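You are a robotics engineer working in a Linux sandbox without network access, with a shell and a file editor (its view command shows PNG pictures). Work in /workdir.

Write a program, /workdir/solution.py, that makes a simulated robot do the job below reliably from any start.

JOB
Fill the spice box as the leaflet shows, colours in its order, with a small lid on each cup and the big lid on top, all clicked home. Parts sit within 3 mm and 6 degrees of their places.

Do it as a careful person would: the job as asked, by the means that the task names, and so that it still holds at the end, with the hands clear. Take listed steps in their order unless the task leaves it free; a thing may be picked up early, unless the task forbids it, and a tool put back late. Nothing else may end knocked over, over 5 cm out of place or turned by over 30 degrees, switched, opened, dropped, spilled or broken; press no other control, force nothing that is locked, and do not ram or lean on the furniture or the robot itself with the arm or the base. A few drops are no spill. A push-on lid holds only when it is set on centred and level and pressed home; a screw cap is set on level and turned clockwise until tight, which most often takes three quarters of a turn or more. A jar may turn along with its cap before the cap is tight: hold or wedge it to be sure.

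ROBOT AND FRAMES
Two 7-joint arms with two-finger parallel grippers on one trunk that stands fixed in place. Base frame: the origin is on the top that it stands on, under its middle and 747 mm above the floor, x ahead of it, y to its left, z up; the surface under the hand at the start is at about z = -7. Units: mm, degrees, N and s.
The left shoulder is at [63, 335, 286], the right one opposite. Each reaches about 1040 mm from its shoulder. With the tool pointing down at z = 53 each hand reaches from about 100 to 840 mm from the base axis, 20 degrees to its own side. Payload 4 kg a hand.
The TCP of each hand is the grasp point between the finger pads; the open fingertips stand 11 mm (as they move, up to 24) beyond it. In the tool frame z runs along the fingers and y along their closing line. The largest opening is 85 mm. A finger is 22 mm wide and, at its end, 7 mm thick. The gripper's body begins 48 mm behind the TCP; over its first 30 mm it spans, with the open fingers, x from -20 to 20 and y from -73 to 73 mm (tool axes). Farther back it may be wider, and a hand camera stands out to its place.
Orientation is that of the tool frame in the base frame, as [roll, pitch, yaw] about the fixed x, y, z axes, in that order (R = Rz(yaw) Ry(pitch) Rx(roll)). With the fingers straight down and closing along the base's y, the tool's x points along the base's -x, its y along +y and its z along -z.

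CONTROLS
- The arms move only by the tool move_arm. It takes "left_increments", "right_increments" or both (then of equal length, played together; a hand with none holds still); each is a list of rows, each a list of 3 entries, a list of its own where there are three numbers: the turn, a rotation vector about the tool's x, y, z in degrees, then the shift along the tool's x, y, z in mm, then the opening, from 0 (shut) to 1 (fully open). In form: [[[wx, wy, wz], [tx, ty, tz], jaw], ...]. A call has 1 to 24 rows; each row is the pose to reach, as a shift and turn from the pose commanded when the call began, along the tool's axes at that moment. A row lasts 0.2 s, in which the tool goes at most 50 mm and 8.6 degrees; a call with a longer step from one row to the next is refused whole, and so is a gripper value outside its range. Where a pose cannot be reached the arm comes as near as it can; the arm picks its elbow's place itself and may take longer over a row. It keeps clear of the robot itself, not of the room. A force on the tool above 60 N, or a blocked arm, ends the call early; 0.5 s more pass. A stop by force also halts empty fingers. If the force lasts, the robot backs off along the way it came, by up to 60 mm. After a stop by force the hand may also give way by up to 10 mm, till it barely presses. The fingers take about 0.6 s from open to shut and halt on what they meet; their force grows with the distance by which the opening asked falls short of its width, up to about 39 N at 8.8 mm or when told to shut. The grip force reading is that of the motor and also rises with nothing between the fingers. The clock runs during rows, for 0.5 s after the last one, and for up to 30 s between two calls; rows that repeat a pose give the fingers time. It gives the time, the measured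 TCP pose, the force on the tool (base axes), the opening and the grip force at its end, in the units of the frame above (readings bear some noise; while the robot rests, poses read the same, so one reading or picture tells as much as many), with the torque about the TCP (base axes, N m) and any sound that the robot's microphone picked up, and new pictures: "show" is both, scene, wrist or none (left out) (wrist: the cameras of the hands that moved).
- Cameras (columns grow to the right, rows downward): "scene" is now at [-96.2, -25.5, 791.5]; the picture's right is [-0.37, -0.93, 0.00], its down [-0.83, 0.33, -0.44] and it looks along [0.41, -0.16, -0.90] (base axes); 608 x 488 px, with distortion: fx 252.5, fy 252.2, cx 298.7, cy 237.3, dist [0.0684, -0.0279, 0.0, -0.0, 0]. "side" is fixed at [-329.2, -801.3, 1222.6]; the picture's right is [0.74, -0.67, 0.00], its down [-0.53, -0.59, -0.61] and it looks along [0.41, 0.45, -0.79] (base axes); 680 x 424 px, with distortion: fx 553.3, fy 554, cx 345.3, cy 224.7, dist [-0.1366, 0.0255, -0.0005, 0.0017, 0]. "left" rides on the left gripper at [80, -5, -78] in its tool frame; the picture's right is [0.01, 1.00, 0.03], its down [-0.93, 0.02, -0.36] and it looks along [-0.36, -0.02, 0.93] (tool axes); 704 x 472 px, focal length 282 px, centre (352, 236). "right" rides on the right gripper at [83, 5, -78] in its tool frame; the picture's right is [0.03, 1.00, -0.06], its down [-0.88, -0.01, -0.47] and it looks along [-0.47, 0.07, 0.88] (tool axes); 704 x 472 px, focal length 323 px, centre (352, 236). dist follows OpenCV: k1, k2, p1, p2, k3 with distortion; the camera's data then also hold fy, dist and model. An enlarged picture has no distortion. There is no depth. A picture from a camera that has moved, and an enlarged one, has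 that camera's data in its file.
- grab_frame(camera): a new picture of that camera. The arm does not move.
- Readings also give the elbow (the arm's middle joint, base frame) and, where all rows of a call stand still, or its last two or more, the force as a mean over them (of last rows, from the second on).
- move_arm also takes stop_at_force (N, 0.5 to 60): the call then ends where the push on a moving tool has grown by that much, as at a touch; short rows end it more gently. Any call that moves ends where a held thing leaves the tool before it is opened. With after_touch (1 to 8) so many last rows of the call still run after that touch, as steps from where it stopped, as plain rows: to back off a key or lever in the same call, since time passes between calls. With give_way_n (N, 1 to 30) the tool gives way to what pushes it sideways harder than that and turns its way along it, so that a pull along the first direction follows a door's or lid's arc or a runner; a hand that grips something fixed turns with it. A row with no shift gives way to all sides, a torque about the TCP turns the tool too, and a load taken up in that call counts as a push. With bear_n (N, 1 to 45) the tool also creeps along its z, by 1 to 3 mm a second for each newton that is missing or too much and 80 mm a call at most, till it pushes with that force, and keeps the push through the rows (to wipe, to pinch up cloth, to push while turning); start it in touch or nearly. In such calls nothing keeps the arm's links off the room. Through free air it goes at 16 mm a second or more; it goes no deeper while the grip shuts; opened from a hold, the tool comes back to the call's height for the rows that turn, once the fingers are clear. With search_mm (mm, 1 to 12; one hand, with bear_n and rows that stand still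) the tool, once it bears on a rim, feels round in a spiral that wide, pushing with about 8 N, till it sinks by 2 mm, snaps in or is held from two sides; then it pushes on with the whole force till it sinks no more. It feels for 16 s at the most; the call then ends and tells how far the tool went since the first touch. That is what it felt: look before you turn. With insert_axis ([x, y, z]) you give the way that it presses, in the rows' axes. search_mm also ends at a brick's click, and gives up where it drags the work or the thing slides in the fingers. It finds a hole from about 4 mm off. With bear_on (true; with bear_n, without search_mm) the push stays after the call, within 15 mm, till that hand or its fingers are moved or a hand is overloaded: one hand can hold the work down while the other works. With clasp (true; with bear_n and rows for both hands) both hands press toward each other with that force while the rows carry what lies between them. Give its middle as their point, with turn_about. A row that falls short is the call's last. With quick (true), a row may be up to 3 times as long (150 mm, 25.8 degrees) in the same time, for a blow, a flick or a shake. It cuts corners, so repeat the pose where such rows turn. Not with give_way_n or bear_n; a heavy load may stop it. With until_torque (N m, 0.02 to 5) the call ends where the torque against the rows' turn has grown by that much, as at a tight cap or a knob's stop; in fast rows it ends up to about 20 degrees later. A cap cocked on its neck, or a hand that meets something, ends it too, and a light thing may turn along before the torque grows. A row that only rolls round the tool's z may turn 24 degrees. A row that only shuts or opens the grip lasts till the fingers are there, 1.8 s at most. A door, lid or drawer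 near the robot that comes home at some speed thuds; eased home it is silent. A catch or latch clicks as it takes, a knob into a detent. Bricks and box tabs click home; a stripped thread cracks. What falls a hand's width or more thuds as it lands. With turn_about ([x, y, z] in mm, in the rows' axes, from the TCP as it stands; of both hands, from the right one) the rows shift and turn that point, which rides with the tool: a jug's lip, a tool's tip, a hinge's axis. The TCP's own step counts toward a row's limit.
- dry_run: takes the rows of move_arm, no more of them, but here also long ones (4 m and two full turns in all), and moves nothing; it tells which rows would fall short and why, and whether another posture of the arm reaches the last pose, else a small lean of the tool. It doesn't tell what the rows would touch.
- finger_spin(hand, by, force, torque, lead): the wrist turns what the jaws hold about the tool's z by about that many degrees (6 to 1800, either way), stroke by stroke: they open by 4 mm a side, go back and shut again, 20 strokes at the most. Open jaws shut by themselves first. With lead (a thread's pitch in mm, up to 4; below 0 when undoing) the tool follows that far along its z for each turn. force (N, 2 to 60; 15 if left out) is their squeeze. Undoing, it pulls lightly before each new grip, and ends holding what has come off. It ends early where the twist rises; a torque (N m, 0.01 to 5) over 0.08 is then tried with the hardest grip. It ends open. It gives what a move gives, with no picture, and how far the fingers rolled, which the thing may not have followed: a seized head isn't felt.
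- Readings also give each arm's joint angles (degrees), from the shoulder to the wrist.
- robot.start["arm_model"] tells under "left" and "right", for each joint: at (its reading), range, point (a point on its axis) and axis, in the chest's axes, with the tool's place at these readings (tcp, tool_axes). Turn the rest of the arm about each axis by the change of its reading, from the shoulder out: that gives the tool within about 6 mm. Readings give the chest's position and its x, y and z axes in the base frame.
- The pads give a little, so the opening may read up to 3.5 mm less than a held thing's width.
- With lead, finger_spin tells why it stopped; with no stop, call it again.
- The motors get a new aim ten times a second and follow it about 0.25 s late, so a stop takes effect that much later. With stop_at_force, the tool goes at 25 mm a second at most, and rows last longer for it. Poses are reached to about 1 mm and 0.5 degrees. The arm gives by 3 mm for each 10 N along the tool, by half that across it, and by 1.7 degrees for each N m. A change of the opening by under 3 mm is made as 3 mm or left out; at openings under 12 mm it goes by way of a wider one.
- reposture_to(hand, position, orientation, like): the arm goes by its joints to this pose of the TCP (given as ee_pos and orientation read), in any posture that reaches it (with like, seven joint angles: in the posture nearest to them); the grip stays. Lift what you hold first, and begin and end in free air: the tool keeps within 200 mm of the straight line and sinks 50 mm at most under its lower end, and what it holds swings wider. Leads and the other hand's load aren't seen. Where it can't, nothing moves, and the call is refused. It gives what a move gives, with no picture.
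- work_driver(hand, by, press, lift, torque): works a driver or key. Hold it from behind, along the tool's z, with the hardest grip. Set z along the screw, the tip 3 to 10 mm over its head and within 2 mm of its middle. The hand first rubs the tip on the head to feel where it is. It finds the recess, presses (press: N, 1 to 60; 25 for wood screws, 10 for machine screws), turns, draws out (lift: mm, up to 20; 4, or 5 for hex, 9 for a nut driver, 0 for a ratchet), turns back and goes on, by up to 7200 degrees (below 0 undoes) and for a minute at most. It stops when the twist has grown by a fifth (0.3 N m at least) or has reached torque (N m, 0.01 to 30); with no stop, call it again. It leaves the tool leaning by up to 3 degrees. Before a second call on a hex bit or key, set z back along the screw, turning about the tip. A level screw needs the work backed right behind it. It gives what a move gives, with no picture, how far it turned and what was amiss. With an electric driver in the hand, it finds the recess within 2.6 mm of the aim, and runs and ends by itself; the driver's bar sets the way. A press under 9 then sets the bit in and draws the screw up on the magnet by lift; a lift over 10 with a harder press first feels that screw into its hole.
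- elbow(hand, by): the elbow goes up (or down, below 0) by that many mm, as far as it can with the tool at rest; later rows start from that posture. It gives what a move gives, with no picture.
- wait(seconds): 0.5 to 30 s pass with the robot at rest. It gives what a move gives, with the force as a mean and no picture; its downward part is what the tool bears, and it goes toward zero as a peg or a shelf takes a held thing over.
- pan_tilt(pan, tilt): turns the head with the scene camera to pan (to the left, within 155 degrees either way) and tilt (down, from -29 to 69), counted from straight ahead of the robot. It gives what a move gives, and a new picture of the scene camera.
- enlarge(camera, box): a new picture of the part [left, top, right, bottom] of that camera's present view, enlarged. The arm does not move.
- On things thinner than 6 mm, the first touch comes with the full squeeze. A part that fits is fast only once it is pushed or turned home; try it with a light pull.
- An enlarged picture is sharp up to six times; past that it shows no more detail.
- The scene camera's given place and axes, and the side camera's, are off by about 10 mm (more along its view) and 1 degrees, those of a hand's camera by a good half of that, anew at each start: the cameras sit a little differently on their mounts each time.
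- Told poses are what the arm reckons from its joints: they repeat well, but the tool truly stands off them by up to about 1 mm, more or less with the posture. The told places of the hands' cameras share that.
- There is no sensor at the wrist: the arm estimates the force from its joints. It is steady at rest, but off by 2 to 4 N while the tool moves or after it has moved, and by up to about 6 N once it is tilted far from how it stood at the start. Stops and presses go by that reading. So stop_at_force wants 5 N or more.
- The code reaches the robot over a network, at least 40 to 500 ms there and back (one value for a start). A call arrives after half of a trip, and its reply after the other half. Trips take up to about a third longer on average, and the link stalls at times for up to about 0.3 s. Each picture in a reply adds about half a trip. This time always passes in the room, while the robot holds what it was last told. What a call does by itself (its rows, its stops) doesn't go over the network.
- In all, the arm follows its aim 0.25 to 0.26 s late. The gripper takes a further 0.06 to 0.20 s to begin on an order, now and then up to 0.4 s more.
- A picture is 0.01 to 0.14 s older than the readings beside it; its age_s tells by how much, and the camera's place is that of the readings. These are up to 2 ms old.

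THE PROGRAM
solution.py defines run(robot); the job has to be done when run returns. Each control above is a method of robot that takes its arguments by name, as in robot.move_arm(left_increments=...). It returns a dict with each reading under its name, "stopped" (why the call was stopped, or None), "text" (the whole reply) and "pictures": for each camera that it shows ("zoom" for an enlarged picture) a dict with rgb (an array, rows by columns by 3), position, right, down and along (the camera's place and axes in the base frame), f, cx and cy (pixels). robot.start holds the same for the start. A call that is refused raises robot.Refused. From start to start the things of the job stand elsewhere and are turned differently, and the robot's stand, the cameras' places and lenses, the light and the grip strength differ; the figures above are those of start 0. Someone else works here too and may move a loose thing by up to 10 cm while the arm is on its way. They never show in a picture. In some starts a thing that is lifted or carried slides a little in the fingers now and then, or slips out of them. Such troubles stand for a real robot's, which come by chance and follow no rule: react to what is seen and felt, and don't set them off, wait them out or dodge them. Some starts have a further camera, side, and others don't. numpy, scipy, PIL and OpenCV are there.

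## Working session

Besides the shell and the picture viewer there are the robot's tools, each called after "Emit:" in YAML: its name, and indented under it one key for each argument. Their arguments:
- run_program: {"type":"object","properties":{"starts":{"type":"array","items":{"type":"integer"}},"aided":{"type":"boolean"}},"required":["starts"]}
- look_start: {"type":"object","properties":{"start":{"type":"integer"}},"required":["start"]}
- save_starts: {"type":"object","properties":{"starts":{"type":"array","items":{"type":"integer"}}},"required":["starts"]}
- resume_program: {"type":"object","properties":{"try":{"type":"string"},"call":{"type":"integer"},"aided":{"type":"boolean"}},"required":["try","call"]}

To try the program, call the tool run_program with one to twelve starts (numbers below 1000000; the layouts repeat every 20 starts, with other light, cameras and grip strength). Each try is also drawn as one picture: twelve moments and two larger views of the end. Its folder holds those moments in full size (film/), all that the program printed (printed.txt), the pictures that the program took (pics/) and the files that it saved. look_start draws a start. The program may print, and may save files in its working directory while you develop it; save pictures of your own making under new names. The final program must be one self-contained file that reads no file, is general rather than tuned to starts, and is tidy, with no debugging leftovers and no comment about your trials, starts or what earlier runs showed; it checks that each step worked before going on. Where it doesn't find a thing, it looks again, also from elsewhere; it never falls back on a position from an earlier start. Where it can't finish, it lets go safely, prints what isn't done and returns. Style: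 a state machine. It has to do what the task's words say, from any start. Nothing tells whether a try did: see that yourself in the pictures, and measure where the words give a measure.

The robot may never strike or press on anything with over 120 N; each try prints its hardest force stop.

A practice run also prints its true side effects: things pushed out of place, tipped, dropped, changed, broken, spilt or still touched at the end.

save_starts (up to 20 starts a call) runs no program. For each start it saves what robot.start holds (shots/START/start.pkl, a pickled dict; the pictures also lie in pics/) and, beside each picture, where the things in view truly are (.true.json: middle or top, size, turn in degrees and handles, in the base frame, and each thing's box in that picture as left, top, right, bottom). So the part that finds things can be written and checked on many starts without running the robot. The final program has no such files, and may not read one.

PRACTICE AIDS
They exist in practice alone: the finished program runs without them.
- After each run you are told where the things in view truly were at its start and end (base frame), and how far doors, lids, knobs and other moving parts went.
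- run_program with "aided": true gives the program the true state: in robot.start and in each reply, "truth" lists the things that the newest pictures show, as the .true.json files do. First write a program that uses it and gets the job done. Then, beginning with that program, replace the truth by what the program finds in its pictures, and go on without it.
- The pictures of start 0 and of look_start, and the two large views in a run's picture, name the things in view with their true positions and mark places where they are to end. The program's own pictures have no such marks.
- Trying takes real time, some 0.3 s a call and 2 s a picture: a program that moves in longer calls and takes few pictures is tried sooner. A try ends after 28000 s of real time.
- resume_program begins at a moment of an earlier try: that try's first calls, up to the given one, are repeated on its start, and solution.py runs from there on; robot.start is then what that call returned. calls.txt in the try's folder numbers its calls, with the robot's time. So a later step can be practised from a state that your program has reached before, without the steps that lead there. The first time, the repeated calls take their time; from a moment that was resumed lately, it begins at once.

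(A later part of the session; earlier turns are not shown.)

```bash
cd /workdir && cat src/a_head.py src/b_view.py src/d_parts.py
```

```text
"""Fill the spice box as its leaflet shows.

For each step of the leaflet a small lid is clicked onto the cup of that
colour, and the closed cup is carried by the lid's knob to its place in the
box. The big lid is clicked on last. Units are mm, degrees and N.
"""
from dataclasses import dataclass, field, replace
from itertools import product

import cv2
import numpy as np
from scipy.optimize import least_squares, linear_sum_assignment
from scipy.spatial.transform import Rotation

UP = np.array([0.0, 0.0, 1.0])

# Proportions of the kit; all of them are multiplied by the measured scale.
BOX_RADIUS, BOX_HEIGHT, BOX_FLOOR = 87.0, 68.0, 4.0
CUP_RADIUS, CUP_HEIGHT = 26.15, 40.2
LID_HEIGHT, LID_PLUG = 24.15, 5.0
KNOB_RADIUS, KNOB_FACE, KNOB_HEIGHT = 7.0, 6.7, 16.0
COVER_HEIGHT, COVER_PLUG, COVER_FACE = 33.2, 7.0, 10.8
COVER_WINDOW, COVER_KNOB_RADIUS, COVER_KNOB_HEIGHT = 68.2, 14.1, 21.5
RING_RADIUS = 55.3
TRAY_FLOOR = 3.9


class Setback(Exception):
    """A step did not work; the message tells what was seen or felt."""


def unit(vector):
    return vector / np.linalg.norm(vector, axis=-1, keepdims=True)


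def heading(angle):
    """Level unit vector(s) at an angle from the base's x."""
    angle = np.radians(angle)
    return np.stack([np.cos(angle), np.sin(angle), np.zeros_like(angle)], -1)


def bearing(vector):
    return np.degrees(np.arctan2(vector[..., 1], vector[..., 0]))


def wrap(angle):
    return (angle + 180.0) % 360.0 - 180.0


def gap(a, b):
    """Level distance between points."""
    return np.linalg.norm(np.asarray(a)[..., :2] - np.asarray(b)[..., :2], axis=-1)


def at_height(point, z):
    return np.array([point[0], point[1], z], float)


# ---------------------------------------------------------------- pictures

def fingertip(width):
    """How far the fingertips stand beyond the TCP at an opening."""
    return 24.0 - 13.0 * (width / 85.0) ** 2.3


class Camera:
    """A camera, and the shift and turn by which it sits off its told place."""

    def __init__(self, name, shift, turn):
        self.name = name
        self.mount = np.zeros(6)
        self.doubt = np.array([shift, shift, 2 * shift, turn, turn, turn])


class View:
    """A picture with its camera. A hand's picture also knows the tool's pose."""

    def __init__(self, picture, camera, arm=None):
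        self.rgb = np.asarray(picture["rgb"], np.float32)
        self.white = self.rgb.min(axis=2)
        self.told_place = np.array(picture["position"], float)
        self.told_axes = np.column_stack([picture[k] for k in ("right", "down", "along")])
        self.f = float(picture["f"])
        self.middle = np.array([picture["cx"], picture["cy"]], float)
        self.size = np.array(self.white.shape[::-1])
        self.free = np.ones(self.white.shape, np.float32)
        self.camera = camera
        self.remount()
        if arm:
            self.tcp, self.tool = arm.tcp, arm.tool
            self.hide_fingers(arm.width)

    def remount(self):
        """Correct the told camera by what is known of its mount."""
        mount = self.camera.mount
        self.place = self.told_place + self.told_axes @ mount[:3]
        self.axes = self.told_axes @ Rotation.from_rotvec(mount[3:], degrees=True).as_matrix()

    def hide_fingers(self, width):
        half, tip = width / 2, fingertip(width)
        pad = product((-11.5, 11.5), (half + 0.3, half + 11), (tip - 40, tip + 0.5))
        link = product((-20, 20), (half + 2, half + 32), (-55, tip - 38))
        for corners in (np.array(list(pad)), np.array(list(link))):
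            for side in (1, -1):
                self.hide(self.tcp + (corners * [1, side, 1]) @ self.tool.T)

    def hide(self, points):
        """Leave out what lies behind the convex body with these corners."""
        pixels = self.project(points.reshape(-1, 3)).astype(np.int32)
        cv2.fillConvexPoly(self.free, cv2.convexHull(pixels), 0.0)

    def frame(self, points):
        """A box of the picture, in its proportions, around points in space."""
        pixels = self.project(points.reshape(-1, 3))
        low, high = pixels.min(axis=0), pixels.max(axis=0)
        half = self.size / 2 * np.clip(np.max((high - low) / self.size), 1 / 6, 0.98)
        middle = np.clip((low + high) / 2, half, self.size - half)
        return np.concatenate([middle - half, middle + half]).round().astype(int).tolist()

    def project(self, points):
        local = (points - self.place) @ self.axes
        pixels = self.middle + self.f * local[..., :2] / np.maximum(local[..., 2:], 1.0)
        return np.clip(pixels, -2e4, 2e4)

    def sample(self, image, points):
        """Values of an image of this view at a grid of points in space."""
        pixels = self.project(points).astype(np.float32)
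        return cv2.remap(image, pixels, None, cv2.INTER_LINEAR)

    def sees(self, points):
        return self.sample(self.free, points) > 0.99

    def pixel_size(self, point):
        return max((point - self.place) @ self.axes[:, 2], 20.0) / self.f

    def along_ray(self, point, z):
        """The point at height z that lies on the line of sight to a point."""
        ray = point - self.place
        return self.place + ray * (z - self.place[2]) / ray[2]


def circle_points(centre, radii, count=72):
    """Points on level circles: one row for each angle, one column for each radius."""
    spokes = heading(np.arange(count) * 360.0 / count)
    return centre + spokes[:, None] * np.atleast_1d(radii)[None, :, None]


@dataclass
class Circle:
    """A level circle as one view shows it; support is the share of it that has an edge."""
    view: View
    centre: np.ndarray
    radius: float
    support: float
    visible: float
    contrast: float

    def __post_init__(self):
        self.ray = unit((self.centre - self.view.place) @ self.view.axes)
        self.angle = self.radius / np.linalg.norm(self.centre - self.view.place)

    def with_radius(self, radius):
        """Its centre, if its true radius is the given one."""
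        return self.view.place + self.view.axes @ self.ray * radius / self.angle

    def radius_at(self, point):
        """Its radius, if its true centre is the given point."""
        return self.angle * np.linalg.norm(point - self.view.place)


def fit_circle(view, centre, radius, sign=1):
    """Refine a circle on the edge that is bright inside (sign 1) or outside (-1)."""
    pixel = view.pixel_size(centre)
    smooth = cv2.GaussianBlur(view.white, (0, 0), 0.8)
    spokes = circle_points(np.zeros(3), 1.0, 120)[:, 0]
    model = np.column_stack([spokes[:, :2], np.ones(len(spokes))])
    rows = np.arange(len(spokes))
    tolerance = max(0.7 * pixel, 0.12, 0.004 * radius)
    for span in (4 * tolerance, 3 * tolerance, 2.5 * tolerance):
        offsets = np.linspace(-span, span, 25)
        points = circle_points(centre, radius + offsets, len(spokes))
        step = spokes[:, None] * 0.7 * pixel
        slope = sign * (view.sample(smooth, points - step) - view.sample(smooth, points + step))
        peak = np.clip(slope.argmax(axis=1), 1, len(offsets) - 2)
        before, top, after = (slope[rows, peak + k] for k in (-1, 0, 1))
        fraction = 0.5 * (after - before) / np.maximum(2 * top - before - after, 1e-6)
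        edge = offsets[peak] + np.clip(fraction, -1, 1) * (offsets[1] - offsets[0])
        visible = view.sees(points).all(axis=1)
        usable = visible & (top > 4) & (top >= before) & (top >= after)
        if usable.sum() < 20:
            return None
        weight = usable * 1.0
        for _ in range(8):
            change = np.linalg.lstsq(model * weight[:, None], edge * weight, rcond=None)[0]
            miss = edge - model @ change
            weight = usable / (1 + (miss / tolerance) ** 2)
        centre, radius = centre + [change[0], change[1], 0], radius + change[2]
    levels = view.sample(view.white, circle_points(centre, radius + sign * offsets * 1.5, len(spokes)))[usable]
    bright, dark = levels[:, :13].max(axis=1), levels[:, -4:].mean(axis=1)
    contrast = np.median((bright - dark) / (bright + 30.0))
    return Circle(view, centre, radius, np.mean(usable & (abs(miss) < tolerance)), visible.mean(), contrast)


def find_circles(view, middle, reach, radius, spread, sign=1, count=12, least=0.5):
    """Level circles of about that radius within reach of a point, best first."""
    cell = max(radius / 50, min(radius / 9, 0.8 * view.pixel_size(middle)), reach / 450)
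    span = np.arange(-reach - 1.3 * radius, reach + 1.3 * radius, cell)
    grid = middle + np.stack([*np.meshgrid(span, span), np.zeros((len(span),) * 2)], -1)
    blur = max(0.5 * cell / view.pixel_size(middle), 0.5)
    flat = view.sample(cv2.GaussianBlur(view.white, (0, 0), blur), grid)
    valid = cv2.erode(view.sees(grid).astype(np.float32), np.ones((5, 5)))
    gx, gy = (cv2.Sobel(flat, cv2.CV_32F, *order) / 8 for order in ((1, 0), (0, 1)))
    strength = np.hypot(gx, gy) + 1e-6
    weight = valid * strength / (strength + 4.0)
    angles = np.radians(np.arange(0, 360, 10))
    facing = [cv2.dilate(weight * np.clip(-sign * (gx * c + gy * s) / strength * 8 - 7, 0, 1), np.ones((2, 2)))
              for c, s in zip(np.cos(angles).tolist(), np.sin(angles).tolist())]
    border = int(radius * (1 + spread) / cell) + 2
    inner = len(span) - 2 * border
    radii = np.arange(radius * (1 - spread), radius * (1 + spread), 0.8 * cell)
    scores = np.zeros((len(radii), inner, inner), np.float32)
    for score, r in zip(scores, radii / cell):
        for image, angle in zip(facing, angles):
            x, y = border + int(np.ceil(r * np.cos(angle))), border + int(np.ceil(r * np.sin(angle)))
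            score += image[y:y + inner, x:x + inner]
    best = scores.max(axis=0) / len(angles)
    found = []
    for _ in range(count):
        y, x = np.unravel_index(best.argmax(), best.shape)
        if best[y, x] < 0.6 * least:
            break
        circle = fit_circle(view, grid[y + border, x + border], radii[scores[:, y, x].argmax()], sign)
        if circle and circle.support >= least and abs(circle.radius / radius - 1) < spread + 0.02:
            found.append(circle)
        cv2.circle(best, (int(x), int(y)), int(0.8 * radius / cell), 0.0, -1)
    return sorted(found, key=lambda c: -c.support)


# ------------------------------------------------------------------- parts

@dataclass(frozen=True)
class Kind:
    """A kind of part. It is known by a level circle on it, its mark."""
    name: str
    mark_radius: float
    mark_height: float
    radius: float
    height: float
    edge: int = 1
    knob_radius: float = 0.0
    knob_height: float = 0.0


JAR_HEIGHT = CUP_HEIGHT + LID_HEIGHT - LID_PLUG
BOX = Kind("box", BOX_RADIUS, BOX_HEIGHT, BOX_RADIUS, BOX_HEIGHT)
CUP = Kind("cup", CUP_RADIUS, CUP_HEIGHT, CUP_RADIUS, CUP_HEIGHT)
LID = Kind("small lid", KNOB_FACE, LID_HEIGHT - 0.5, CUP_RADIUS, LID_HEIGHT, 1, KNOB_RADIUS, KNOB_HEIGHT)
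JAR = Kind("closed cup", KNOB_FACE, JAR_HEIGHT - 0.5, CUP_RADIUS, JAR_HEIGHT, 1, KNOB_RADIUS, KNOB_HEIGHT)
COVER = Kind("big lid", COVER_WINDOW, COVER_FACE, BOX_RADIUS, COVER_HEIGHT, -1,
             COVER_KNOB_RADIUS, COVER_KNOB_HEIGHT)


@dataclass(eq=False)
class Part:
    kind: Kind
    mark: np.ndarray
    sightings: list = field(default_factory=list)
    step: int = None


def looks_like(kind, circle, scale):
    """Whether a circle of the right size is really the mark of such a part."""
    view = circle.view
    if circle.support < 0.7 * circle.visible or circle.contrast < 0.33:
        return False
    if kind is BOX:
        window = fit_circle(view, circle.centre, circle.radius * COVER_WINDOW / BOX_RADIUS, -1)
        return not (window and looks_like(COVER, window, scale))
    if kind is COVER:
        knob = circle.centre + UP * scale * (COVER_HEIGHT - COVER_FACE)
        dark = np.median(view.sample(view.white, circle_points(knob, [2, 5, 8], 12)))
        return dark < 0.5 * np.median(view.sample(view.white, circle_points(circle.centre, circle.radius * 1.1)))
    if kind in (LID, JAR):
        disc = fit_circle(view, circle.centre - UP * scale * (KNOB_HEIGHT + 1), scale * CUP_RADIUS)
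        return bool(disc and disc.support > 0.5 * disc.visible and gap(disc.centre, circle.centre) < 3)
    return True


def sightings(view, kind, middle, reach, scale, spread):
    """Marks of parts of a kind that a view shows near a point, at that point's height."""
    circles = find_circles(view, middle, reach, scale * kind.mark_radius, spread, kind.edge,
                           count=3 if kind in (BOX, COVER) else 24, least=0.45)
    return [c for c in circles if looks_like(kind, c, scale)]


def gather(kind, circles, within):
    """Group sightings that agree in place into parts, the best attested first."""
    parts, circles = [], list(circles)
    while circles:
        groups = [[c for c in circles if gap(c.centre, seed.centre) < within] for seed in circles]
        group = max(groups, key=lambda g: sum(c.support * c.contrast for c in g))
        parts.append(Part(kind, np.median([c.centre for c in group], axis=0), group))
        circles = [c for c in circles if gap(c.centre, parts[-1].mark) > 1.6 * within]
    return parts


def ray_miss(circle, point):
    """How far the line of sight to a circle's centre passes from a point, in the camera's x and y."""
    view = circle.view
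    offset = (point - view.place) @ view.axes
    return (offset - circle.ray * (offset @ circle.ray))[:2]


def adjust(parts, cameras):
    """Fit the cameras' mounts and the parts' places to all sightings together."""
    seen = [(i, cameras.index(c.view.camera), c) for i, part in enumerate(parts) for c in part.sightings]
    part_of, camera_of = (np.array([s[k] for s in seen]) for k in (0, 1))
    places = np.array([c.view.told_place for _, _, c in seen])
    axes = np.array([c.view.told_axes for _, _, c in seen])
    rays = np.array([c.ray for _, _, c in seen])
    noise = np.array([np.hypot(0.2, 0.15 * c.view.pixel_size(c.centre)) / c.support ** 2 for _, _, c in seen])
    doubt = np.array([camera.doubt for camera in cameras])
    first = np.array([part.mark for part in parts])

    def misses(values):
        mounts, marks = values[:doubt.size].reshape(-1, 6), values[doubt.size:].reshape(-1, 3)
        offsets = np.einsum("ni,nij->nj", marks[part_of] - places, axes) - mounts[camera_of, :3]
        sights = Rotation.from_rotvec(mounts[camera_of, 3:], degrees=True).apply(rays)
        return np.concatenate([(np.cross(offsets, sights) / noise[:, None]).ravel(),
                               (mounts / doubt).ravel(), (marks - first).ravel() / 30.0])

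    values = np.concatenate([np.ravel([camera.mount for camera in cameras]), first.ravel()])
    for loss in ("soft_l1", "cauchy"):
        values = least_squares(misses, values, loss=loss, f_scale=2.0, max_nfev=60).x
    for camera, mount in zip(cameras, values[:doubt.size].reshape(-1, 6)):
        camera.mount = mount
    for part, mark in zip(parts, values[doubt.size:].reshape(-1, 3)):
        part.mark = mark
```

```bash
cd /workdir && cat src/e_arm.py src/f_world.py
```

```text
# -------------------------------------------------------------------- arms

PINCH = 18.0        # a knob is held this far beyond the TCP
FULL_OPENING = 85.0
WRIST_REACH = (247.0, 708.0)
TWIST_LIMIT = 135

# The hand as balls (x, y, z, radius) in the tool frame; the first four are the finger pads.
HAND = np.array([[0, 19, 13, 11], [0, -19, 13, 11], [0, 21, -10, 14], [0, -21, -10, 14],
                 [0, 31, -40, 22], [0, -31, -40, 22], [0, 48, -76, 28], [0, -48, -76, 28],
                 [0, 0, -78, 32], [0, 0, -122, 57], [0, 0, -190, 48], [0, 0, -250, 48], [0, 0, -310, 60],
                 [88, 0, -96, 26], [50, 25, -165, 28], [50, -25, -165, 28]], float)


@dataclass(frozen=True)
class Pose:
    """Where the pinch point is and how the hand stands.

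    twist: the camera's side of the hand, from the direction away from the shoulder.
    lean: tilt about the fingers' closing line; above 0 it raises the camera.
    The three may be arrays, for many poses at once.
    """
    point: np.ndarray
    twist: float
    lean: float

    def at(self, point):
        return replace(self, point=np.asarray(point, float))

    def at_height(self, z):
        return self.at(at_height(self.point, z))


@dataclass
class Load:
    """A held part: its mark and its upright axis in the tool frame."""
    part: Part
    mark: np.ndarray
    axis: np.ndarray


class Arm:
    def __init__(self, robot, side):
        self.robot, self.side = robot, side
        self.camera = Camera(side, 5.0, 0.6)
        model = robot.start["arm_model"][side]
        joints = np.array(model["point"])
        self.shoulder = at_height(joints[0], joints[1, 2]) + robot.start["chest position"]
        self.outward = np.sign(self.shoulder[1])
        self.hand_length = np.linalg.norm(model["tcp"] - joints[5]) + PINCH
        self.opening = FULL_OPENING
        self.load = None
        self.parked = False
        self.read(robot.start)

    def read(self, reply):
        self.reply = reply
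        self.tcp = np.array(reply[f"{self.side}_ee_pos"], float)
        self.tool = Rotation.from_euler("xyz", reply[f"{self.side}_orientation"], degrees=True).as_matrix()
        self.force = np.array(reply[f"{self.side}_contact_force"], float)
        self.width = reply[f"{self.side}_grip_width"]
        self.joints = np.array(reply[f"{self.side}_joint angles"], float)
        point = self.tcp + PINCH * self.tool[:, 2]
        twist = wrap(bearing(self.tool[:, 0]) - bearing(point - self.shoulder))
        self.pose = Pose(point, twist, np.degrees(np.arcsin(self.tool[2, 0])))

    def axes(self, pose):
        """The tool's x, y and z at a pose, as columns."""
        yaw = pose.twist + bearing(pose.point - self.shoulder)
        lean = np.radians(pose.lean + 0 * yaw)[..., None]
        x = heading(yaw) * np.cos(lean) + UP * np.sin(lean)
        z = heading(yaw) * np.sin(lean) - UP * np.cos(lean)
        return np.stack([x, np.cross(z, x), z], -1)

    def stretch(self, pose):
        """Distance from the shoulder to the wrist."""
        wrist = pose.point - self.hand_length * self.axes(pose)[..., 2]
        return np.linalg.norm(wrist - self.shoulder, axis=-1)

    def around(self, radius, angle, z, twist=0.0, lean=0.0):
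        """A pose given round the shoulder, with angles counted toward the arm's own side."""
        point = at_height(self.shoulder + radius * heading(angle * self.outward), z)
        return Pose(point, twist * self.outward, lean)

    def rows(self, frames):
        """Rows that lead from here through frames (pinch point, tool axes)."""
        return [[Rotation.from_matrix(self.tool.T @ axes).as_rotvec(degrees=True).tolist(),
                 ((point - PINCH * axes[:, 2] - self.tcp) @ self.tool).tolist(),
                 float(self.opening / FULL_OPENING)] for point, axes in frames]

    def play(self, frames, **options):
        """Run one call; tell why it was stopped, if it was."""
        self.parked = False
        self.read(self.robot.move_arm(**{f"{self.side}_increments": self.rows(frames)}, **options))
        return self.reply["stopped"]

    def can_follow(self, poses):
        picks = np.unique(np.linspace(0, len(poses) - 1, 20).round().astype(int))
        rows = self.rows([(poses[i].point, self.axes(poses[i])) for i in picks])
        try:
            return "fall short" not in self.robot.dry_run(**{f"{self.side}_increments": rows})["text"]
        except self.robot.Refused:
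            return False

    def follow(self, poses):
        frames = [(pose.point, self.axes(pose)) for pose in poses + poses[-1:]]
        for chunk in np.array_split(np.arange(len(frames)), (len(frames) + 21) // 22):
            if self.play([frames[i] for i in chunk]):
                raise Setback(f"the {self.side} arm was stopped: {self.reply['stopped']}")
            if np.linalg.norm(self.pose.point - frames[chunk[-1]][0]) > 8:
                raise Setback(f"the {self.side} arm fell short of its way")

    def slide(self, point, axes=None, step=20.0, **options):
        """Go straight to a near point, in rows of at most that step; tell whether it was stopped."""
        start, axes = self.pose.point, self.tool if axes is None else axes
        turn = Rotation.from_matrix(self.tool.T @ axes).as_rotvec()
        count = max(np.linalg.norm(point - start) / step, np.degrees(np.linalg.norm(turn)) / 5)
        shares = np.linspace(0, 1, int(np.clip(np.ceil(count), 1, 23)) + 1)[1:].tolist() + [1.0]
        return self.play([(start + share * (point - start), self.tool @ Rotation.from_rotvec(share * turn).as_matrix())
                          for share in shares], **options)

    def set_opening(self, opening):
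        self.opening = opening
        self.play([(self.pose.point, self.tool)] * 2)

    def heard_click(self):
        sounds = [line for line in self.reply["text"].splitlines() if line.startswith("heard")]
        return any(word in line for line in sounds for word in ("snap", "click"))

    def raise_elbow(self):
        """Undo the elbow's sideways drift, which uses up the wrist's range."""
        outward = unit(at_height(self.tcp - self.hand_length * self.tool[:, 2] - self.shoulder, 0))
        if abs((self.reply[f"{self.side}_elbow"] - self.shoulder) @ np.cross(UP, outward)) > 90:
            try:
                self.read(self.robot.elbow(hand=self.side, by=250))
            except self.robot.Refused:
                pass

    def look(self):
        return View(self.robot.grab_frame(camera=self.side)["pictures"][self.side], self.camera, self)

    def look_closely(self, points):
        """An enlarged view of the region around some points."""
        start = View(self.robot.start["pictures"][self.side], self.camera)
        at_start = Arm(self.robot, self.side)
        box = start.frame(at_start.tcp + (points - self.tcp) @ self.tool @ at_start.tool.T)
        return View(self.robot.enlarge(camera=self.side, box=box)["pictures"]["zoom"], self.camera, self)


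# ------------------------------------------------------ the table and ways

LEANS = {0: 0.0, -10: 1.0, 10: 1.2, -17: 2.2, 17: 2.6, -23: 4.0, -28: 7.0}  # lean: its cost
HOVER = 50.0


def colour_code(colours):
    """Hue, saturation and brightness of white-balanced colours, as points to compare."""
    red, green, blue = (np.asarray(colours) + 0.08).T
    total = red + green + blue
    return np.column_stack([3 * (red - green) / total, 1.5 * (green - blue) / total, 0.35 * np.log(total)])


def match_colours(wanted, offered):
    """For each wanted colour, the index of the offered one that belongs to it."""
    a, b = colour_code(wanted), colour_code(offered)
    if len(a) == len(b) == 7:
        a, b = ((x - x.mean(axis=0)) / x.std(axis=0) for x in (a, b))
    return linear_sum_assignment(((a[:, None] - b[None]) ** 2).sum(axis=2))[1]


class Table:
    """What is known of the things on the table, and the free ways among them."""

    def __init__(self, arms):
        self.arms = arms
        self.height, self.scale = -5.0, 1.0
        self.sheet = None
        self.box = None
        self.loose = []
        self.packed = []
        self.places = []
        self.ring_turn = 0.0

    def of_kind(self, *kinds):
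        return [part for part in self.loose if part.kind in kinds]

    def foot(self, part):
        return part.mark - UP * self.scale * part.kind.mark_height

    def place_of(self, step):
        """The point of the box's floor where the cup of a step belongs."""
        place = self.places[step]
        offset = RING_RADIUS * heading(self.ring_turn + 60.0 * (place - 1)) if place else np.zeros(3)
        return self.foot(self.box) + self.scale * (offset + UP * BOX_FLOOR)

    def pinch_height(self, kind, lean):
        """Height of the pinch point over a part's foot with the fingertips just clear of its face."""
        lean = np.radians(abs(lean))
        tip = fingertip(2 * self.scale * kind.knob_radius) - PINCH
        return self.scale * (kind.height - kind.knob_height) + 1.5 + tip * np.cos(lean) + 11 * np.sin(lean)

    def posts(self, arm, skip):
        """Obstacles as upright cylinders (x, y, radius, top)."""
        posts = [(0, 0, 60, 900), (50, 0, 45, 130)]
        posts += [(*a.shoulder[:2], 50, 340) if a is arm else (*a.shoulder[:2], 72, 760) for a in self.arms]
        posts += [(*part.mark[:2], self.scale * part.kind.radius, self.foot(part)[2] + self.scale * part.kind.height)
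                  for part in self.loose + [self.box] if part and part not in skip]
        return np.array(posts, float)

    def clearance(self, arm, pose, skip=(), wide=False):
        """Room between the hand and all else. Only the pads may come near the parts in skip."""
        centres = pose.point[..., None, :] + (HAND[:, :3] - [0, 0, PINCH]) @ np.swapaxes(arm.axes(pose), -1, -2)
        groups = [(centres[..., :4, :], HAND[:4, 3], skip), (centres[..., 4:, :], HAND[4:, 3], ())]
        if wide:
            rim = circle_points(np.zeros(3), self.scale * BOX_RADIUS, 16)[:, 0]
            groups.append((pose.point[..., None, :] + rim, 0.0, skip))
        along, rise = unit(self.sheet[2] - self.sheet[3]), unit(self.sheet[0] - self.sheet[3])
        front, width = np.cross(along, rise), np.linalg.norm(self.sheet[2] - self.sheet[3])
        rooms = []
        for points, radii, skipped in groups:
            posts = self.posts(arm, skipped)
            beside = np.maximum(gap(points[..., None, :], posts) - posts[:, 2], 0)
            to_posts = np.hypot(beside, np.maximum(points[..., 2:] - posts[:, 3], 0)).min(axis=-1)
            local = points - self.sheet[3]
            off_sheet = [local @ front, abs(local @ along - width / 2) - width / 2, points[..., 2] - self.sheet[0, 2]]
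            to_sheet = np.linalg.norm(np.maximum(off_sheet, 0), axis=0)
            to_wall = (points - self.sheet[0]) @ np.cross(along, UP)
            rooms.append((np.minimum.reduce([to_posts, to_sheet, to_wall]) - radii).min(axis=-1))
        return np.minimum.reduce(rooms)

    def stances(self, arm, point, lean, skip=(), rise=HOVER, back=0.0, wide=False):
        """(cost, pose) for each way to stand at a point and, higher and farther back, to look at it."""
        twists = np.arange(-TWIST_LIMIT, TWIST_LIMIT + 1, 15.0)
        yaws = twists + bearing(point - arm.shoulder)
        points = point + np.array([0 * heading(yaws), 0 * heading(yaws) + UP * rise, UP * rise - back * heading(yaws)])
        poses = Pose(points, yaws - bearing(points - arm.shoulder), lean)
        stretch, room = arm.stretch(poses), self.clearance(arm, poses, skip, wide).min(axis=0)
        fits = (stretch.min(axis=0) > WRIST_REACH[0]) & (stretch.max(axis=0) < WRIST_REACH[1]) & (room > 5)
        cost = ((twists / 110) ** 4 + 0.3 * (twists / 90) ** 2 + (np.maximum(25 - room, 0) / 10) ** 2
                + (np.maximum(275 - stretch[0], 0) / 22) ** 2 + (np.maximum(stretch[0] - 620, 0) / 55) ** 2)
        return [(cost[i], Pose(point, twists[i], lean)) for i in np.argsort(cost) if fits[i]]

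    def ways(self, arm, goal, height):
        """Ways to a pose, up to a height, across and down again; those with room to spare first."""
        start, share = arm.pose, np.linspace(0, 1, 40)
        wide = bool(arm.load and arm.load.part.kind is COVER)
        found = []
        for extra, pull in product((0, 50), (0, 50, -50, 110, -110)):
            points = start.point + share[:, None] * (goal.point - start.point)
            points[:, 0] -= pull * np.sin(np.pi * share)
            points[:, 2] = np.maximum(points[:, 2], height + extra)
            across = Pose(points, start.twist + share * (goal.twist - start.twist),
                          start.lean + share * (goal.lean - start.lean))
            for _ in range(30):
                stretch = arm.stretch(across)
                shift = np.clip(np.clip(stretch, *WRIST_REACH) - stretch, -15, 15)
                points += shift[:, None] * heading(bearing(points - arm.shoulder))
            room = self.clearance(arm, across, wide=wide).min()
            knots = np.column_stack([points, across.twist, across.lean])
            knots = np.vstack([[*start.point, start.twist, start.lean], knots, [*goal.point, goal.twist, goal.lean]])
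            if room > 3:
                found.append((max(22 - room, 0) + 0.03 * (abs(pull) + extra), knots))
        return [knots for _, knots in sorted(found, key=lambda way: way[0])]

    def travel(self, arm, goal):
        """Take the hand, and what it holds, over all things on the table to a pose."""
        hanging = self.pinch_height(arm.load.part.kind, arm.pose.lean) if arm.load else 15.0
        for knots in self.ways(arm, goal, self.height + self.scale * BOX_HEIGHT + 16 + hanging):
            poses = paced(arm, knots, 26.0 if arm.load else 42.0)
            if arm.can_follow(poses):
                arm.follow(poses)
                return
        raise Setback(f"no free way for the {arm.side} arm")


def paced(arm, knots, stride):
    """Poses one row apart along knots (x, y, z, twist, lean), easing in and out."""
    steps = np.diff(knots, axis=0)
    turns = np.hypot(steps[:, 3] + wrap(np.diff(bearing(knots[:, :3] - arm.shoulder))), steps[:, 4])
    rows = np.maximum(np.linalg.norm(steps[:, :3] * [1, 1, 1.5], axis=1) / stride, turns / 7.8)
    clock = np.concatenate([[0], np.cumsum(rows + 1e-6)])
    speeds = np.concatenate([[0.3, 0.65], np.ones(max(int(np.ceil(clock[-1] - 1.9)), 0)), [0.65, 0.3]])
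    times = np.cumsum(speeds) / speeds.sum() * clock[-1]
    values = np.column_stack([np.interp(times, clock, column) for column in knots.T])
    return [Pose(v[:3], v[3], v[4]) for v in values]
```

```bash
cd /workdir && cat src/g_survey.py src/h_job.py
```

```text
# ------------------------------------------------------------------ survey

# Poses round the shoulder: radius, angle, height, twist, lean.
PARK = (320, 55, 240)
OVERVIEWS = ((310, 25, 225, 0, 12), (350, -10, 240, 0, 10), (310, -62, 215, 0, 5))
CROSS_VIEWS = ((290, -15, 150, -85, 12), (290, 15, 160, 75, 5))


def spice_colour(part, scale):
    """Colour of a cup's filling, relative to its steel rim, from the steepest views."""
    rim = part.mark + UP * scale * (CUP_HEIGHT - part.kind.mark_height)
    views = sorted((c.view for c in part.sightings), key=lambda view: unit(rim - view.place)[2])
    colours = []
    for view in views[:3]:
        middle = view.along_ray(rim - UP * 4, rim[2])
        radii = [2, 5, 8, 11, 13] if part.kind is CUP else [14, 16, 18]
        points = circle_points(middle, scale * np.array(radii), 24)
        filling = view.sample(view.rgb, points)[view.sees(points)]
        steel = view.sample(view.rgb, circle_points(rim, scale * CUP_RADIUS - np.linspace(0, 1.5, 5))).reshape(-1, 3)
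        steel = steel[np.argsort(steel.min(axis=1))[-40:]].mean(axis=0)
        if len(filling):
            colours.append(np.median(filling, axis=0) / steel)
    return np.median(colours, axis=0)


class Survey:
    """Finds the leaflet and the parts, and calibrates the cameras on them."""

    def __init__(self, robot, table):
        self.robot, self.table = robot, table
        self.head = Camera("scene", 10.0, 1.2)
        self.wide = None
        self.leaflet = None
        self.colours = None

    def turn_head(self, pan, tilt):
        self.wide = View(self.robot.pan_tilt(pan=pan, tilt=tilt)["pictures"]["scene"], self.head)

    def head_view(self, points):
        reply = self.robot.enlarge(camera="scene", box=self.wide.frame(np.array(points, float)))
        return View(reply["pictures"]["zoom"], self.head)

    def head_views(self):
        return [self.head_view([[110, -90 * side, 0], [110, 520 * side, 0], [560, 0, 60]]) for side in (1, -1)]

    def read_leaflet(self):
        """Learn the colour and the place in the box that go with each step."""
        for pan, tilt in ((0, 58), (-12, 54), (12, 54), (0, 62)):
            self.turn_head(pan, tilt)
            corners, match = spot_sheet(self.head_view([[400, 440, 0], [400, -500, 0], [780, 0, 270]]))
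            if match < 0.45:
                continue
            middle = corners.mean(axis=0)
            try:
                self.leaflet = Leaflet(self.head_view(middle + 1.15 * (corners - middle)), corners)
            except cv2.error:
                continue
            if self.leaflet.match > 0.45:
                self.colours = self.leaflet.step_colours()
                self.table.places = match_colours(self.colours, self.leaflet.place_colours()).tolist()
                self.table.sheet = self.leaflet.corners(self.table.height)
                return
        raise Setback("the leaflet was not found")

    def park(self, arm):
        if not arm.parked:
            self.table.travel(arm, arm.around(*PARK, lean=arm.pose.lean if arm.load else 0.0))
            arm.raise_elbow()
            arm.parked = True

    def tour(self, arm, poses):
        """Views from those of the poses that the arm can get to."""
        views = []
        for pose in poses:
            if self.table.clearance(arm, pose) > 25 and WRIST_REACH[0] < arm.stretch(pose) < WRIST_REACH[1]:
                try:
                    self.table.travel(arm, pose)
                except Setback:
                    continue
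                arm.raise_elbow()
                views.append(arm.look())
        self.park(arm)
        return views

    def candidates(self, kind, views, spread, within):
        """Possible parts of a kind on the table, the best attested first."""
        table, circles = self.table, []
        z = table.height + table.scale * kind.mark_height + (0 if kind is BOX else 3)
        toward_robot = np.cross(unit(table.sheet[2] - table.sheet[3]), UP)
        for view in views:
            aim = view.along_ray(view.place + view.axes[:, 2], z)
            middle = np.array([290, np.clip(aim[1], -350, 350), z])
            for circle in sightings(view, kind, middle, 340, table.scale, spread):
                on_sheet = cv2.pointPolygonTest(view.project(table.sheet).astype(np.float32),
                                                view.project(circle.centre).tolist(), False) > 0
                if not on_sheet or (circle.centre - table.sheet[3]) @ toward_robot > 10:
                    circles.append(circle)
        return gather(kind, circles, within)

    def trace(self, part, views):
        """Collect a part's sightings afresh, from where it is believed to be."""
        kind, scale = part.kind, self.table.scale
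        circles = (fit_circle(view, part.mark, scale * kind.mark_radius, kind.edge) for view in views)
        found = [c for c in circles if c and c.support > 0.5 and looks_like(kind, c, scale)
                 and abs(c.radius - scale * kind.mark_radius) < 1.5]
        part.sightings = found or part.sightings

    def calibrate(self):
        """Look at the box and the trays from many sides and fit the cameras' mounts."""
        table = self.table
        views = self.head_views()
        boxes = self.candidates(BOX, views + [self.head_view([[110, 250, 0], [560, -300, 60]])], 0.13, 25)
        table.box = boxes[0] if boxes else None
        middle = table.box.mark if boxes else table.sheet[2:].mean(axis=0) - [180, 0, 0]
        for arm in table.arms:
            radius, angle = gap(middle, arm.shoulder), arm.outward * bearing(middle - arm.shoulder)
            round_box = ((radius, angle, 210, 0, 15), (radius - 20, angle, 155, 100, 0),
                         (radius - 60, angle, 135, -45, -15), (radius - 20, angle, 155, -100, 0))
            views += self.tour(arm, [arm.around(*pose) for pose in OVERVIEWS + round_box + CROSS_VIEWS])
        parts = [part for kind, count in ((BOX, 1), (COVER, 1), (CUP, 7))
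                 for part in self.candidates(kind, views, 0.14, 22)[:count]]
        if not parts or parts[0].kind is not BOX:
            raise Setback("the box was not found")
        table.box = parts[0]
        for stage in range(3):
            adjust(parts, [self.head] + [arm.camera for arm in table.arms])
            for view in views:
                view.remount()
            table.scale = np.median([c.radius_at(table.box.mark) for c in table.box.sightings]) / BOX_RADIUS
            table.height = table.foot(table.box)[2]
            table.sheet = self.sheet_corners()
            if stage == 0:
                parts += self.candidates(LID, views, 0.12, 10)[:7]
            for part in parts:
                self.trace(part, views)
        table.ring_turn = bearing(table.sheet[3] - table.sheet[2]) - 90
        return views

    def sheet_corners(self):
        self.leaflet.view.remount()
        return self.leaflet.corners(self.table.height)

    def settle(self, part, views):
        """Place a part where its lines of sight meet, on the table or on a tray."""
        table = self.table
        usual = table.height + table.scale * part.kind.mark_height + (0 if part.kind is BOX else 0.7 * TRAY_FLOOR)
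        for _ in range(2):
            part.mark = least_squares(
                lambda mark: np.append([ray_miss(c, mark) / 0.4 for c in part.sightings], (mark[2] - usual) / 3),
                part.mark, loss="soft_l1").x
            self.trace(part, views)

    def take_stock(self, views, held=None):
        """List the loose parts that the views show, and tell the cups by their colours."""
        table = self.table
        steps = [step for step in range(len(table.packed), 7) if not held or step != held.step]
        found = [table.box]
        for kind in (COVER, JAR, CUP, LID):
            for part in self.candidates(kind, views, 0.12 if kind in (LID, JAR) else 0.06, 10):
                self.settle(part, views)
                apart = all(gap(part.mark, other.mark) > 0.9 * table.scale * (kind.radius + other.kind.radius)
                            for other in found)
                if apart and -4 < table.foot(part)[2] - table.height < 10:
                    found.append(part)
        cups = sorted((p for p in found if p.kind in (CUP, JAR)), key=lambda p: -len(p.sightings))[:len(steps)]
        if cups:
            matches = match_colours([spice_colour(cup, table.scale) for cup in cups], self.colours[steps])
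            for cup, index in zip(cups, matches):
                cup.step = steps[index]
        table.loose = cups + [p for p in found if p.kind is LID] + [p for p in found if p.kind is COVER][:1]


# ----------------------------------------------------------------- the job

class Job:
    """The state machine. Each state is a method that returns the next state."""

    def __init__(self, robot):
        self.robot = robot
        self.arms = [Arm(robot, "left"), Arm(robot, "right")]
        self.table = Table(self.arms)
        self.survey = Survey(robot, self.table)
        self.covered = False

    def run(self):
        state, setbacks = self.clear_view, 0
        while state:
            try:
                state = state()
            except (Setback, self.robot.Refused) as trouble:
                print("Setback:", trouble)
                setbacks += 1
                state = self.recover if setbacks < 4 else None

    def clear_view(self):
        for arm in self.arms:
            pose = arm.pose
            angle = arm.outward * bearing(pose.point - arm.shoulder)
            high = max(pose.point[2], 300)
            stops = [pose, pose.at_height(high), arm.around(PARK[0], angle, high, pose.twist * arm.outward)]
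            stops += [arm.around(PARK[0], angle + t * (PARK[1] - angle), high + t * (PARK[2] - high),
                                 (1 - t) * pose.twist * arm.outward) for t in np.linspace(0.1, 1, 10)]
            arm.follow(paced(arm, np.array([[*p.point, p.twist, p.lean] for p in stops]), 40))
            arm.raise_elbow()
            arm.parked = True
        return self.look_round

    def look_round(self):
        self.survey.read_leaflet()
        self.survey.take_stock(self.survey.calibrate())
        return self.choose

    def recover(self):
        arm = self.arm
        arm.set_opening(arm.opening)
        if arm.load and arm.width < 5:
            arm.load = None
        views = [arm.look()]
        if arm.load:
            return None
        arm.slide(arm.pose.point + UP * 30)
        self.survey.park(arm)
        views = self.survey.head_views()
        for arm in self.arms:
            arm.opening = FULL_OPENING
            views += self.survey.tour(arm, [arm.around(*pose) for pose in OVERVIEWS + CROSS_VIEWS])
        box = self.survey.candidates(BOX, views, 0.05, 10)[0]
        self.survey.settle(box, views)
        self.table.box.mark[:2] = box.mark[:2]
        self.survey.take_stock(views)
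        return self.choose

    def stances(self, arm, lean, kind, foot, skip):
        table = self.table
        point = foot + UP * table.pinch_height(kind, lean)
        rise = max(HOVER, table.height + table.scale * BOX_HEIGHT + 16 - foot[2])
        wide = kind is COVER and table.box in skip
        back = 70.0 if wide else max(lean, 0) * 2.0
        return table.stances(arm, point, lean, skip, rise, back, wide)

    def effort(self, *site):
        stances = self.stances(*site)
        return stances[0][0] if stances else 1000.0

    def seat(self, part):
        return part.mark - UP * self.table.scale * (COVER_PLUG if part.kind is BOX else LID_PLUG)

    def choose(self):
        table = self.table
        holds = list(product(self.arms, LEANS))
        base = np.array([LEANS[lean] for _, lean in holds])

        def efforts(kind, foot, *skip):
            return np.array([self.effort(arm, lean, kind, foot, skip) for arm, lean in holds])

        step = len(table.packed)
        if step == 7:
            self.part = table.of_kind(COVER)[0]
            costs = base + efforts(COVER, table.foot(self.part), self.part) + efforts(COVER, self.seat(table.box), table.box)
            self.then = self.close_box
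        else:
            cups = sorted(table.of_kind(CUP, JAR), key=lambda cup: cup.step)
            if not cups or cups[0].step != step:
                raise Setback("cup missing")
            self.cup = cups[0]
            if self.cup.kind is JAR:
                self.part, self.then = self.cup, self.pack
                costs = base + efforts(JAR, table.foot(self.cup), self.cup) + efforts(JAR, table.place_of(step), table.box)
            else:
                cups, lids = [c for c in cups if c.kind is CUP], table.of_kind(LID)
                cups = cups[:len(lids)]
                closing = np.array([base + efforts(LID, self.seat(c), c) + efforts(JAR, table.place_of(c.step), table.box) for c in cups])
                fetching = np.array([efforts(LID, table.foot(lid), lid) for lid in lids])
                direct = (closing[:, None] + fetching[None]).min(axis=2)
                relayed = 9 + closing.min(axis=1)[:, None] + (fetching + base).min(axis=1)[None]
                index = linear_sum_assignment(np.minimum(direct, relayed))[1][0]
                self.part, self.then = lids[index], self.close_cup
                costs = closing[0] + fetching[index]
                if relayed[0, index] < direct[0, index]:
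                    best = 1e9
                    for spot, rough in self.free_spots():
                        there = efforts(LID, spot)
                        total = (base + fetching[index] + there).min() + (closing[0] + there).min() + rough
                        if total < best:
                            best, self.spot, costs = total, spot, base + fetching[index] + there
                    self.then = self.relay
        if costs.min() >= 1000:
            raise Setback("out of reach")
        self.arm, self.lean = holds[costs.argmin()]
        return self.pick

    def free_spots(self):
        table = self.table
        for arm in self.arms:
            self.survey.park(arm)
        view = self.survey.head_view([[100, 330, 0], [100, -330, 0], [520, 0, 0]])
        smooth = cv2.GaussianBlur(view.rgb, (0, 0), 1.5)
        spots = []
        for x, y in product(range(140, 461, 20), range(-260, 261, 20)):
            spot = np.array([x, y, table.height + TRAY_FLOOR])
            posts = table.posts(None, ())
            if (gap(spot, posts) - posts[:, 2]).min() > 48:
                colours = view.sample(smooth, circle_points(spot, np.arange(4, 42, 3), 36)).reshape(-1, 3)
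                spread = np.ptp(np.percentile(colours, [1, 99], axis=0), axis=0).max() / colours.mean()
                tint = colours / colours.sum(axis=1, keepdims=True)
                rough = spread + 3 * np.ptp(np.percentile(tint, [1, 99], axis=0), axis=0).max()
                spots.append((spot, 12 * rough))
        return sorted(spots, key=lambda s: s[1])[:60]

    def hover(self, kind, foot, *skip):
        arm, table = self.arm, self.table
        for other in self.arms:
            if other is not arm:
                self.survey.park(other)
        for _, pose in self.stances(arm, self.lean, kind, foot, skip)[:5]:
            self.axes = arm.axes(pose)
            wide = kind is COVER and table.box in skip
            back = 70.0 if wide else max(self.lean, 0) * 2.0
            rise = max(HOVER, table.box.mark[2] + 16 - foot[2]) if table.box in skip else HOVER
            point = pose.point + UP * rise - back * heading(bearing(self.axes[:, 0]))
            above = Pose(point, pose.twist + bearing(pose.point - arm.shoulder) - bearing(point - arm.shoulder), pose.lean)
            table.travel(arm, above)
            arm.raise_elbow()
            return
        raise Setback("no stance")

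    def locate(self, part):
        table, kind = self.table, part.kind
        view = self.arm.look_closely(circle_points(part.mark - UP * 8 * (kind in (LID, JAR)), table.scale * kind.radius + 14))
        found = find_circles(view, part.mark, 10, table.scale * kind.mark_radius, 0.07, kind.edge, 2, 0.3)
        found = [c for c in found if c.contrast > 0.25]
        if not found:
            raise Setback(f"the {kind.name} is not where it was")
        self.last = found[0]
        part.mark = found[0].centre

    def lower(self, point, guarded):
        """Come straight down to just above a point."""
        arm = self.arm
        arm.slide(point + UP * guarded, self.axes)
        for height in (0.6 * guarded, 4.0):
            if arm.slide(point + UP * height, self.axes, 5, stop_at_force=7) and arm.pose.point[2] > point[2] + height + 1.5:
                raise Setback("blocked on the way down")

    def pick(self):
        arm, table, part = self.arm, self.table, self.part
        knob = 2 * table.scale * part.kind.knob_radius
        arm.opening = knob + 16
        self.hover(part.kind, table.foot(part), part)
        self.locate(part)
        point = table.foot(part) + UP * table.pinch_height(part.kind, self.lean)
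        self.lower(point, 24)
        arm.slide(point, self.axes, 2, stop_at_force=7)
        arm.set_opening(0)
        if abs(arm.width - knob) > 3:
            raise Setback("missed the knob")
        arm.load = Load(part, (part.mark - arm.tcp) @ arm.tool * [1, 0, 1], UP @ arm.tool)
        table.loose.remove(part)
        self.inspect()
        return self.then

    def inspect(self):
        arm = self.arm
        load = arm.load
        mark = arm.tcp + arm.tool @ load.mark
        kind = load.part.kind
        view = arm.look_closely(circle_points(mark - UP * 18 * (kind is not COVER), self.table.scale * kind.radius + 6))
        return view

    def pinch_for(self, foot):
        load = self.arm.load
        return foot + UP * self.table.scale * load.part.kind.mark_height + self.axes @ ([0, 0, PINCH] - load.mark)

    def press_on(self, vessel):
        arm = self.arm
        self.hover(arm.load.part.kind, self.seat(vessel), vessel)
        self.locate(vessel)
        self.inspect()
        point = self.pinch_for(self.seat(vessel))
        self.lower(point + UP * 7, 14)
        arm.slide(point - UP * 3, self.axes, 1.5, stop_at_force=6)
        depth, clicked = 0, arm.heard_click()
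        while not clicked and arm.force[2] < 48 and depth < 45:
            arm.slide(arm.pose.point - UP * 3, step=1)
            depth += 3
            clicked = arm.heard_click()
            if arm.force[2] > 12 and arm.pose.point[2] > point[2] + 3.3:
                break
        if not clicked:
            raise Setback("no click")
        kind = arm.load.part.kind
        sunk = point[2] - arm.pose.point[2]
        arm.load.mark += arm.load.axis * np.clip(sunk, 0, 3)
        arm.slide(arm.pose.point + UP * (arm.force[2] - 1) / 2.4, step=3)

    def close_cup(self):
        self.press_on(self.cup)
        self.table.loose.remove(self.cup)
        self.cup.kind = JAR
        self.arm.load.part = self.cup
        self.inspect()
        return self.pack

    def set_down(self, foot, guarded):
        arm = self.arm
        point = self.pinch_for(foot)
        self.lower(point, guarded)
        arm.slide(point - UP * 9, self.axes, 1.5, stop_at_force=5)
        return self.release()

    def release(self):
        arm = self.arm
        part = arm.load.part
        part.mark = arm.tcp + arm.tool @ arm.load.mark
        arm.load = None
        arm.set_opening(arm.width + 11)
        arm.slide(arm.pose.point + UP * 60, step=12)
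        return part

    def pack(self):
        table = self.table
        self.hover(JAR, table.place_of(self.cup.step), table.box)
        self.locate(table.box)
        self.inspect()
        table.packed.append(self.set_down(table.place_of(self.cup.step), table.scale * BOX_HEIGHT + 3))
        self.arm.look()
        return self.choose

    def relay(self):
        self.hover(LID, self.spot)
        self.inspect()
        self.table.loose.append(self.set_down(self.spot, 15))
        return self.choose

    def close_box(self):
        self.press_on(self.table.box)
        self.release()
        self.arm.look()
        self.survey.park(self.arm)
        print("done")


def run(robot):
    Job(robot).run()
```

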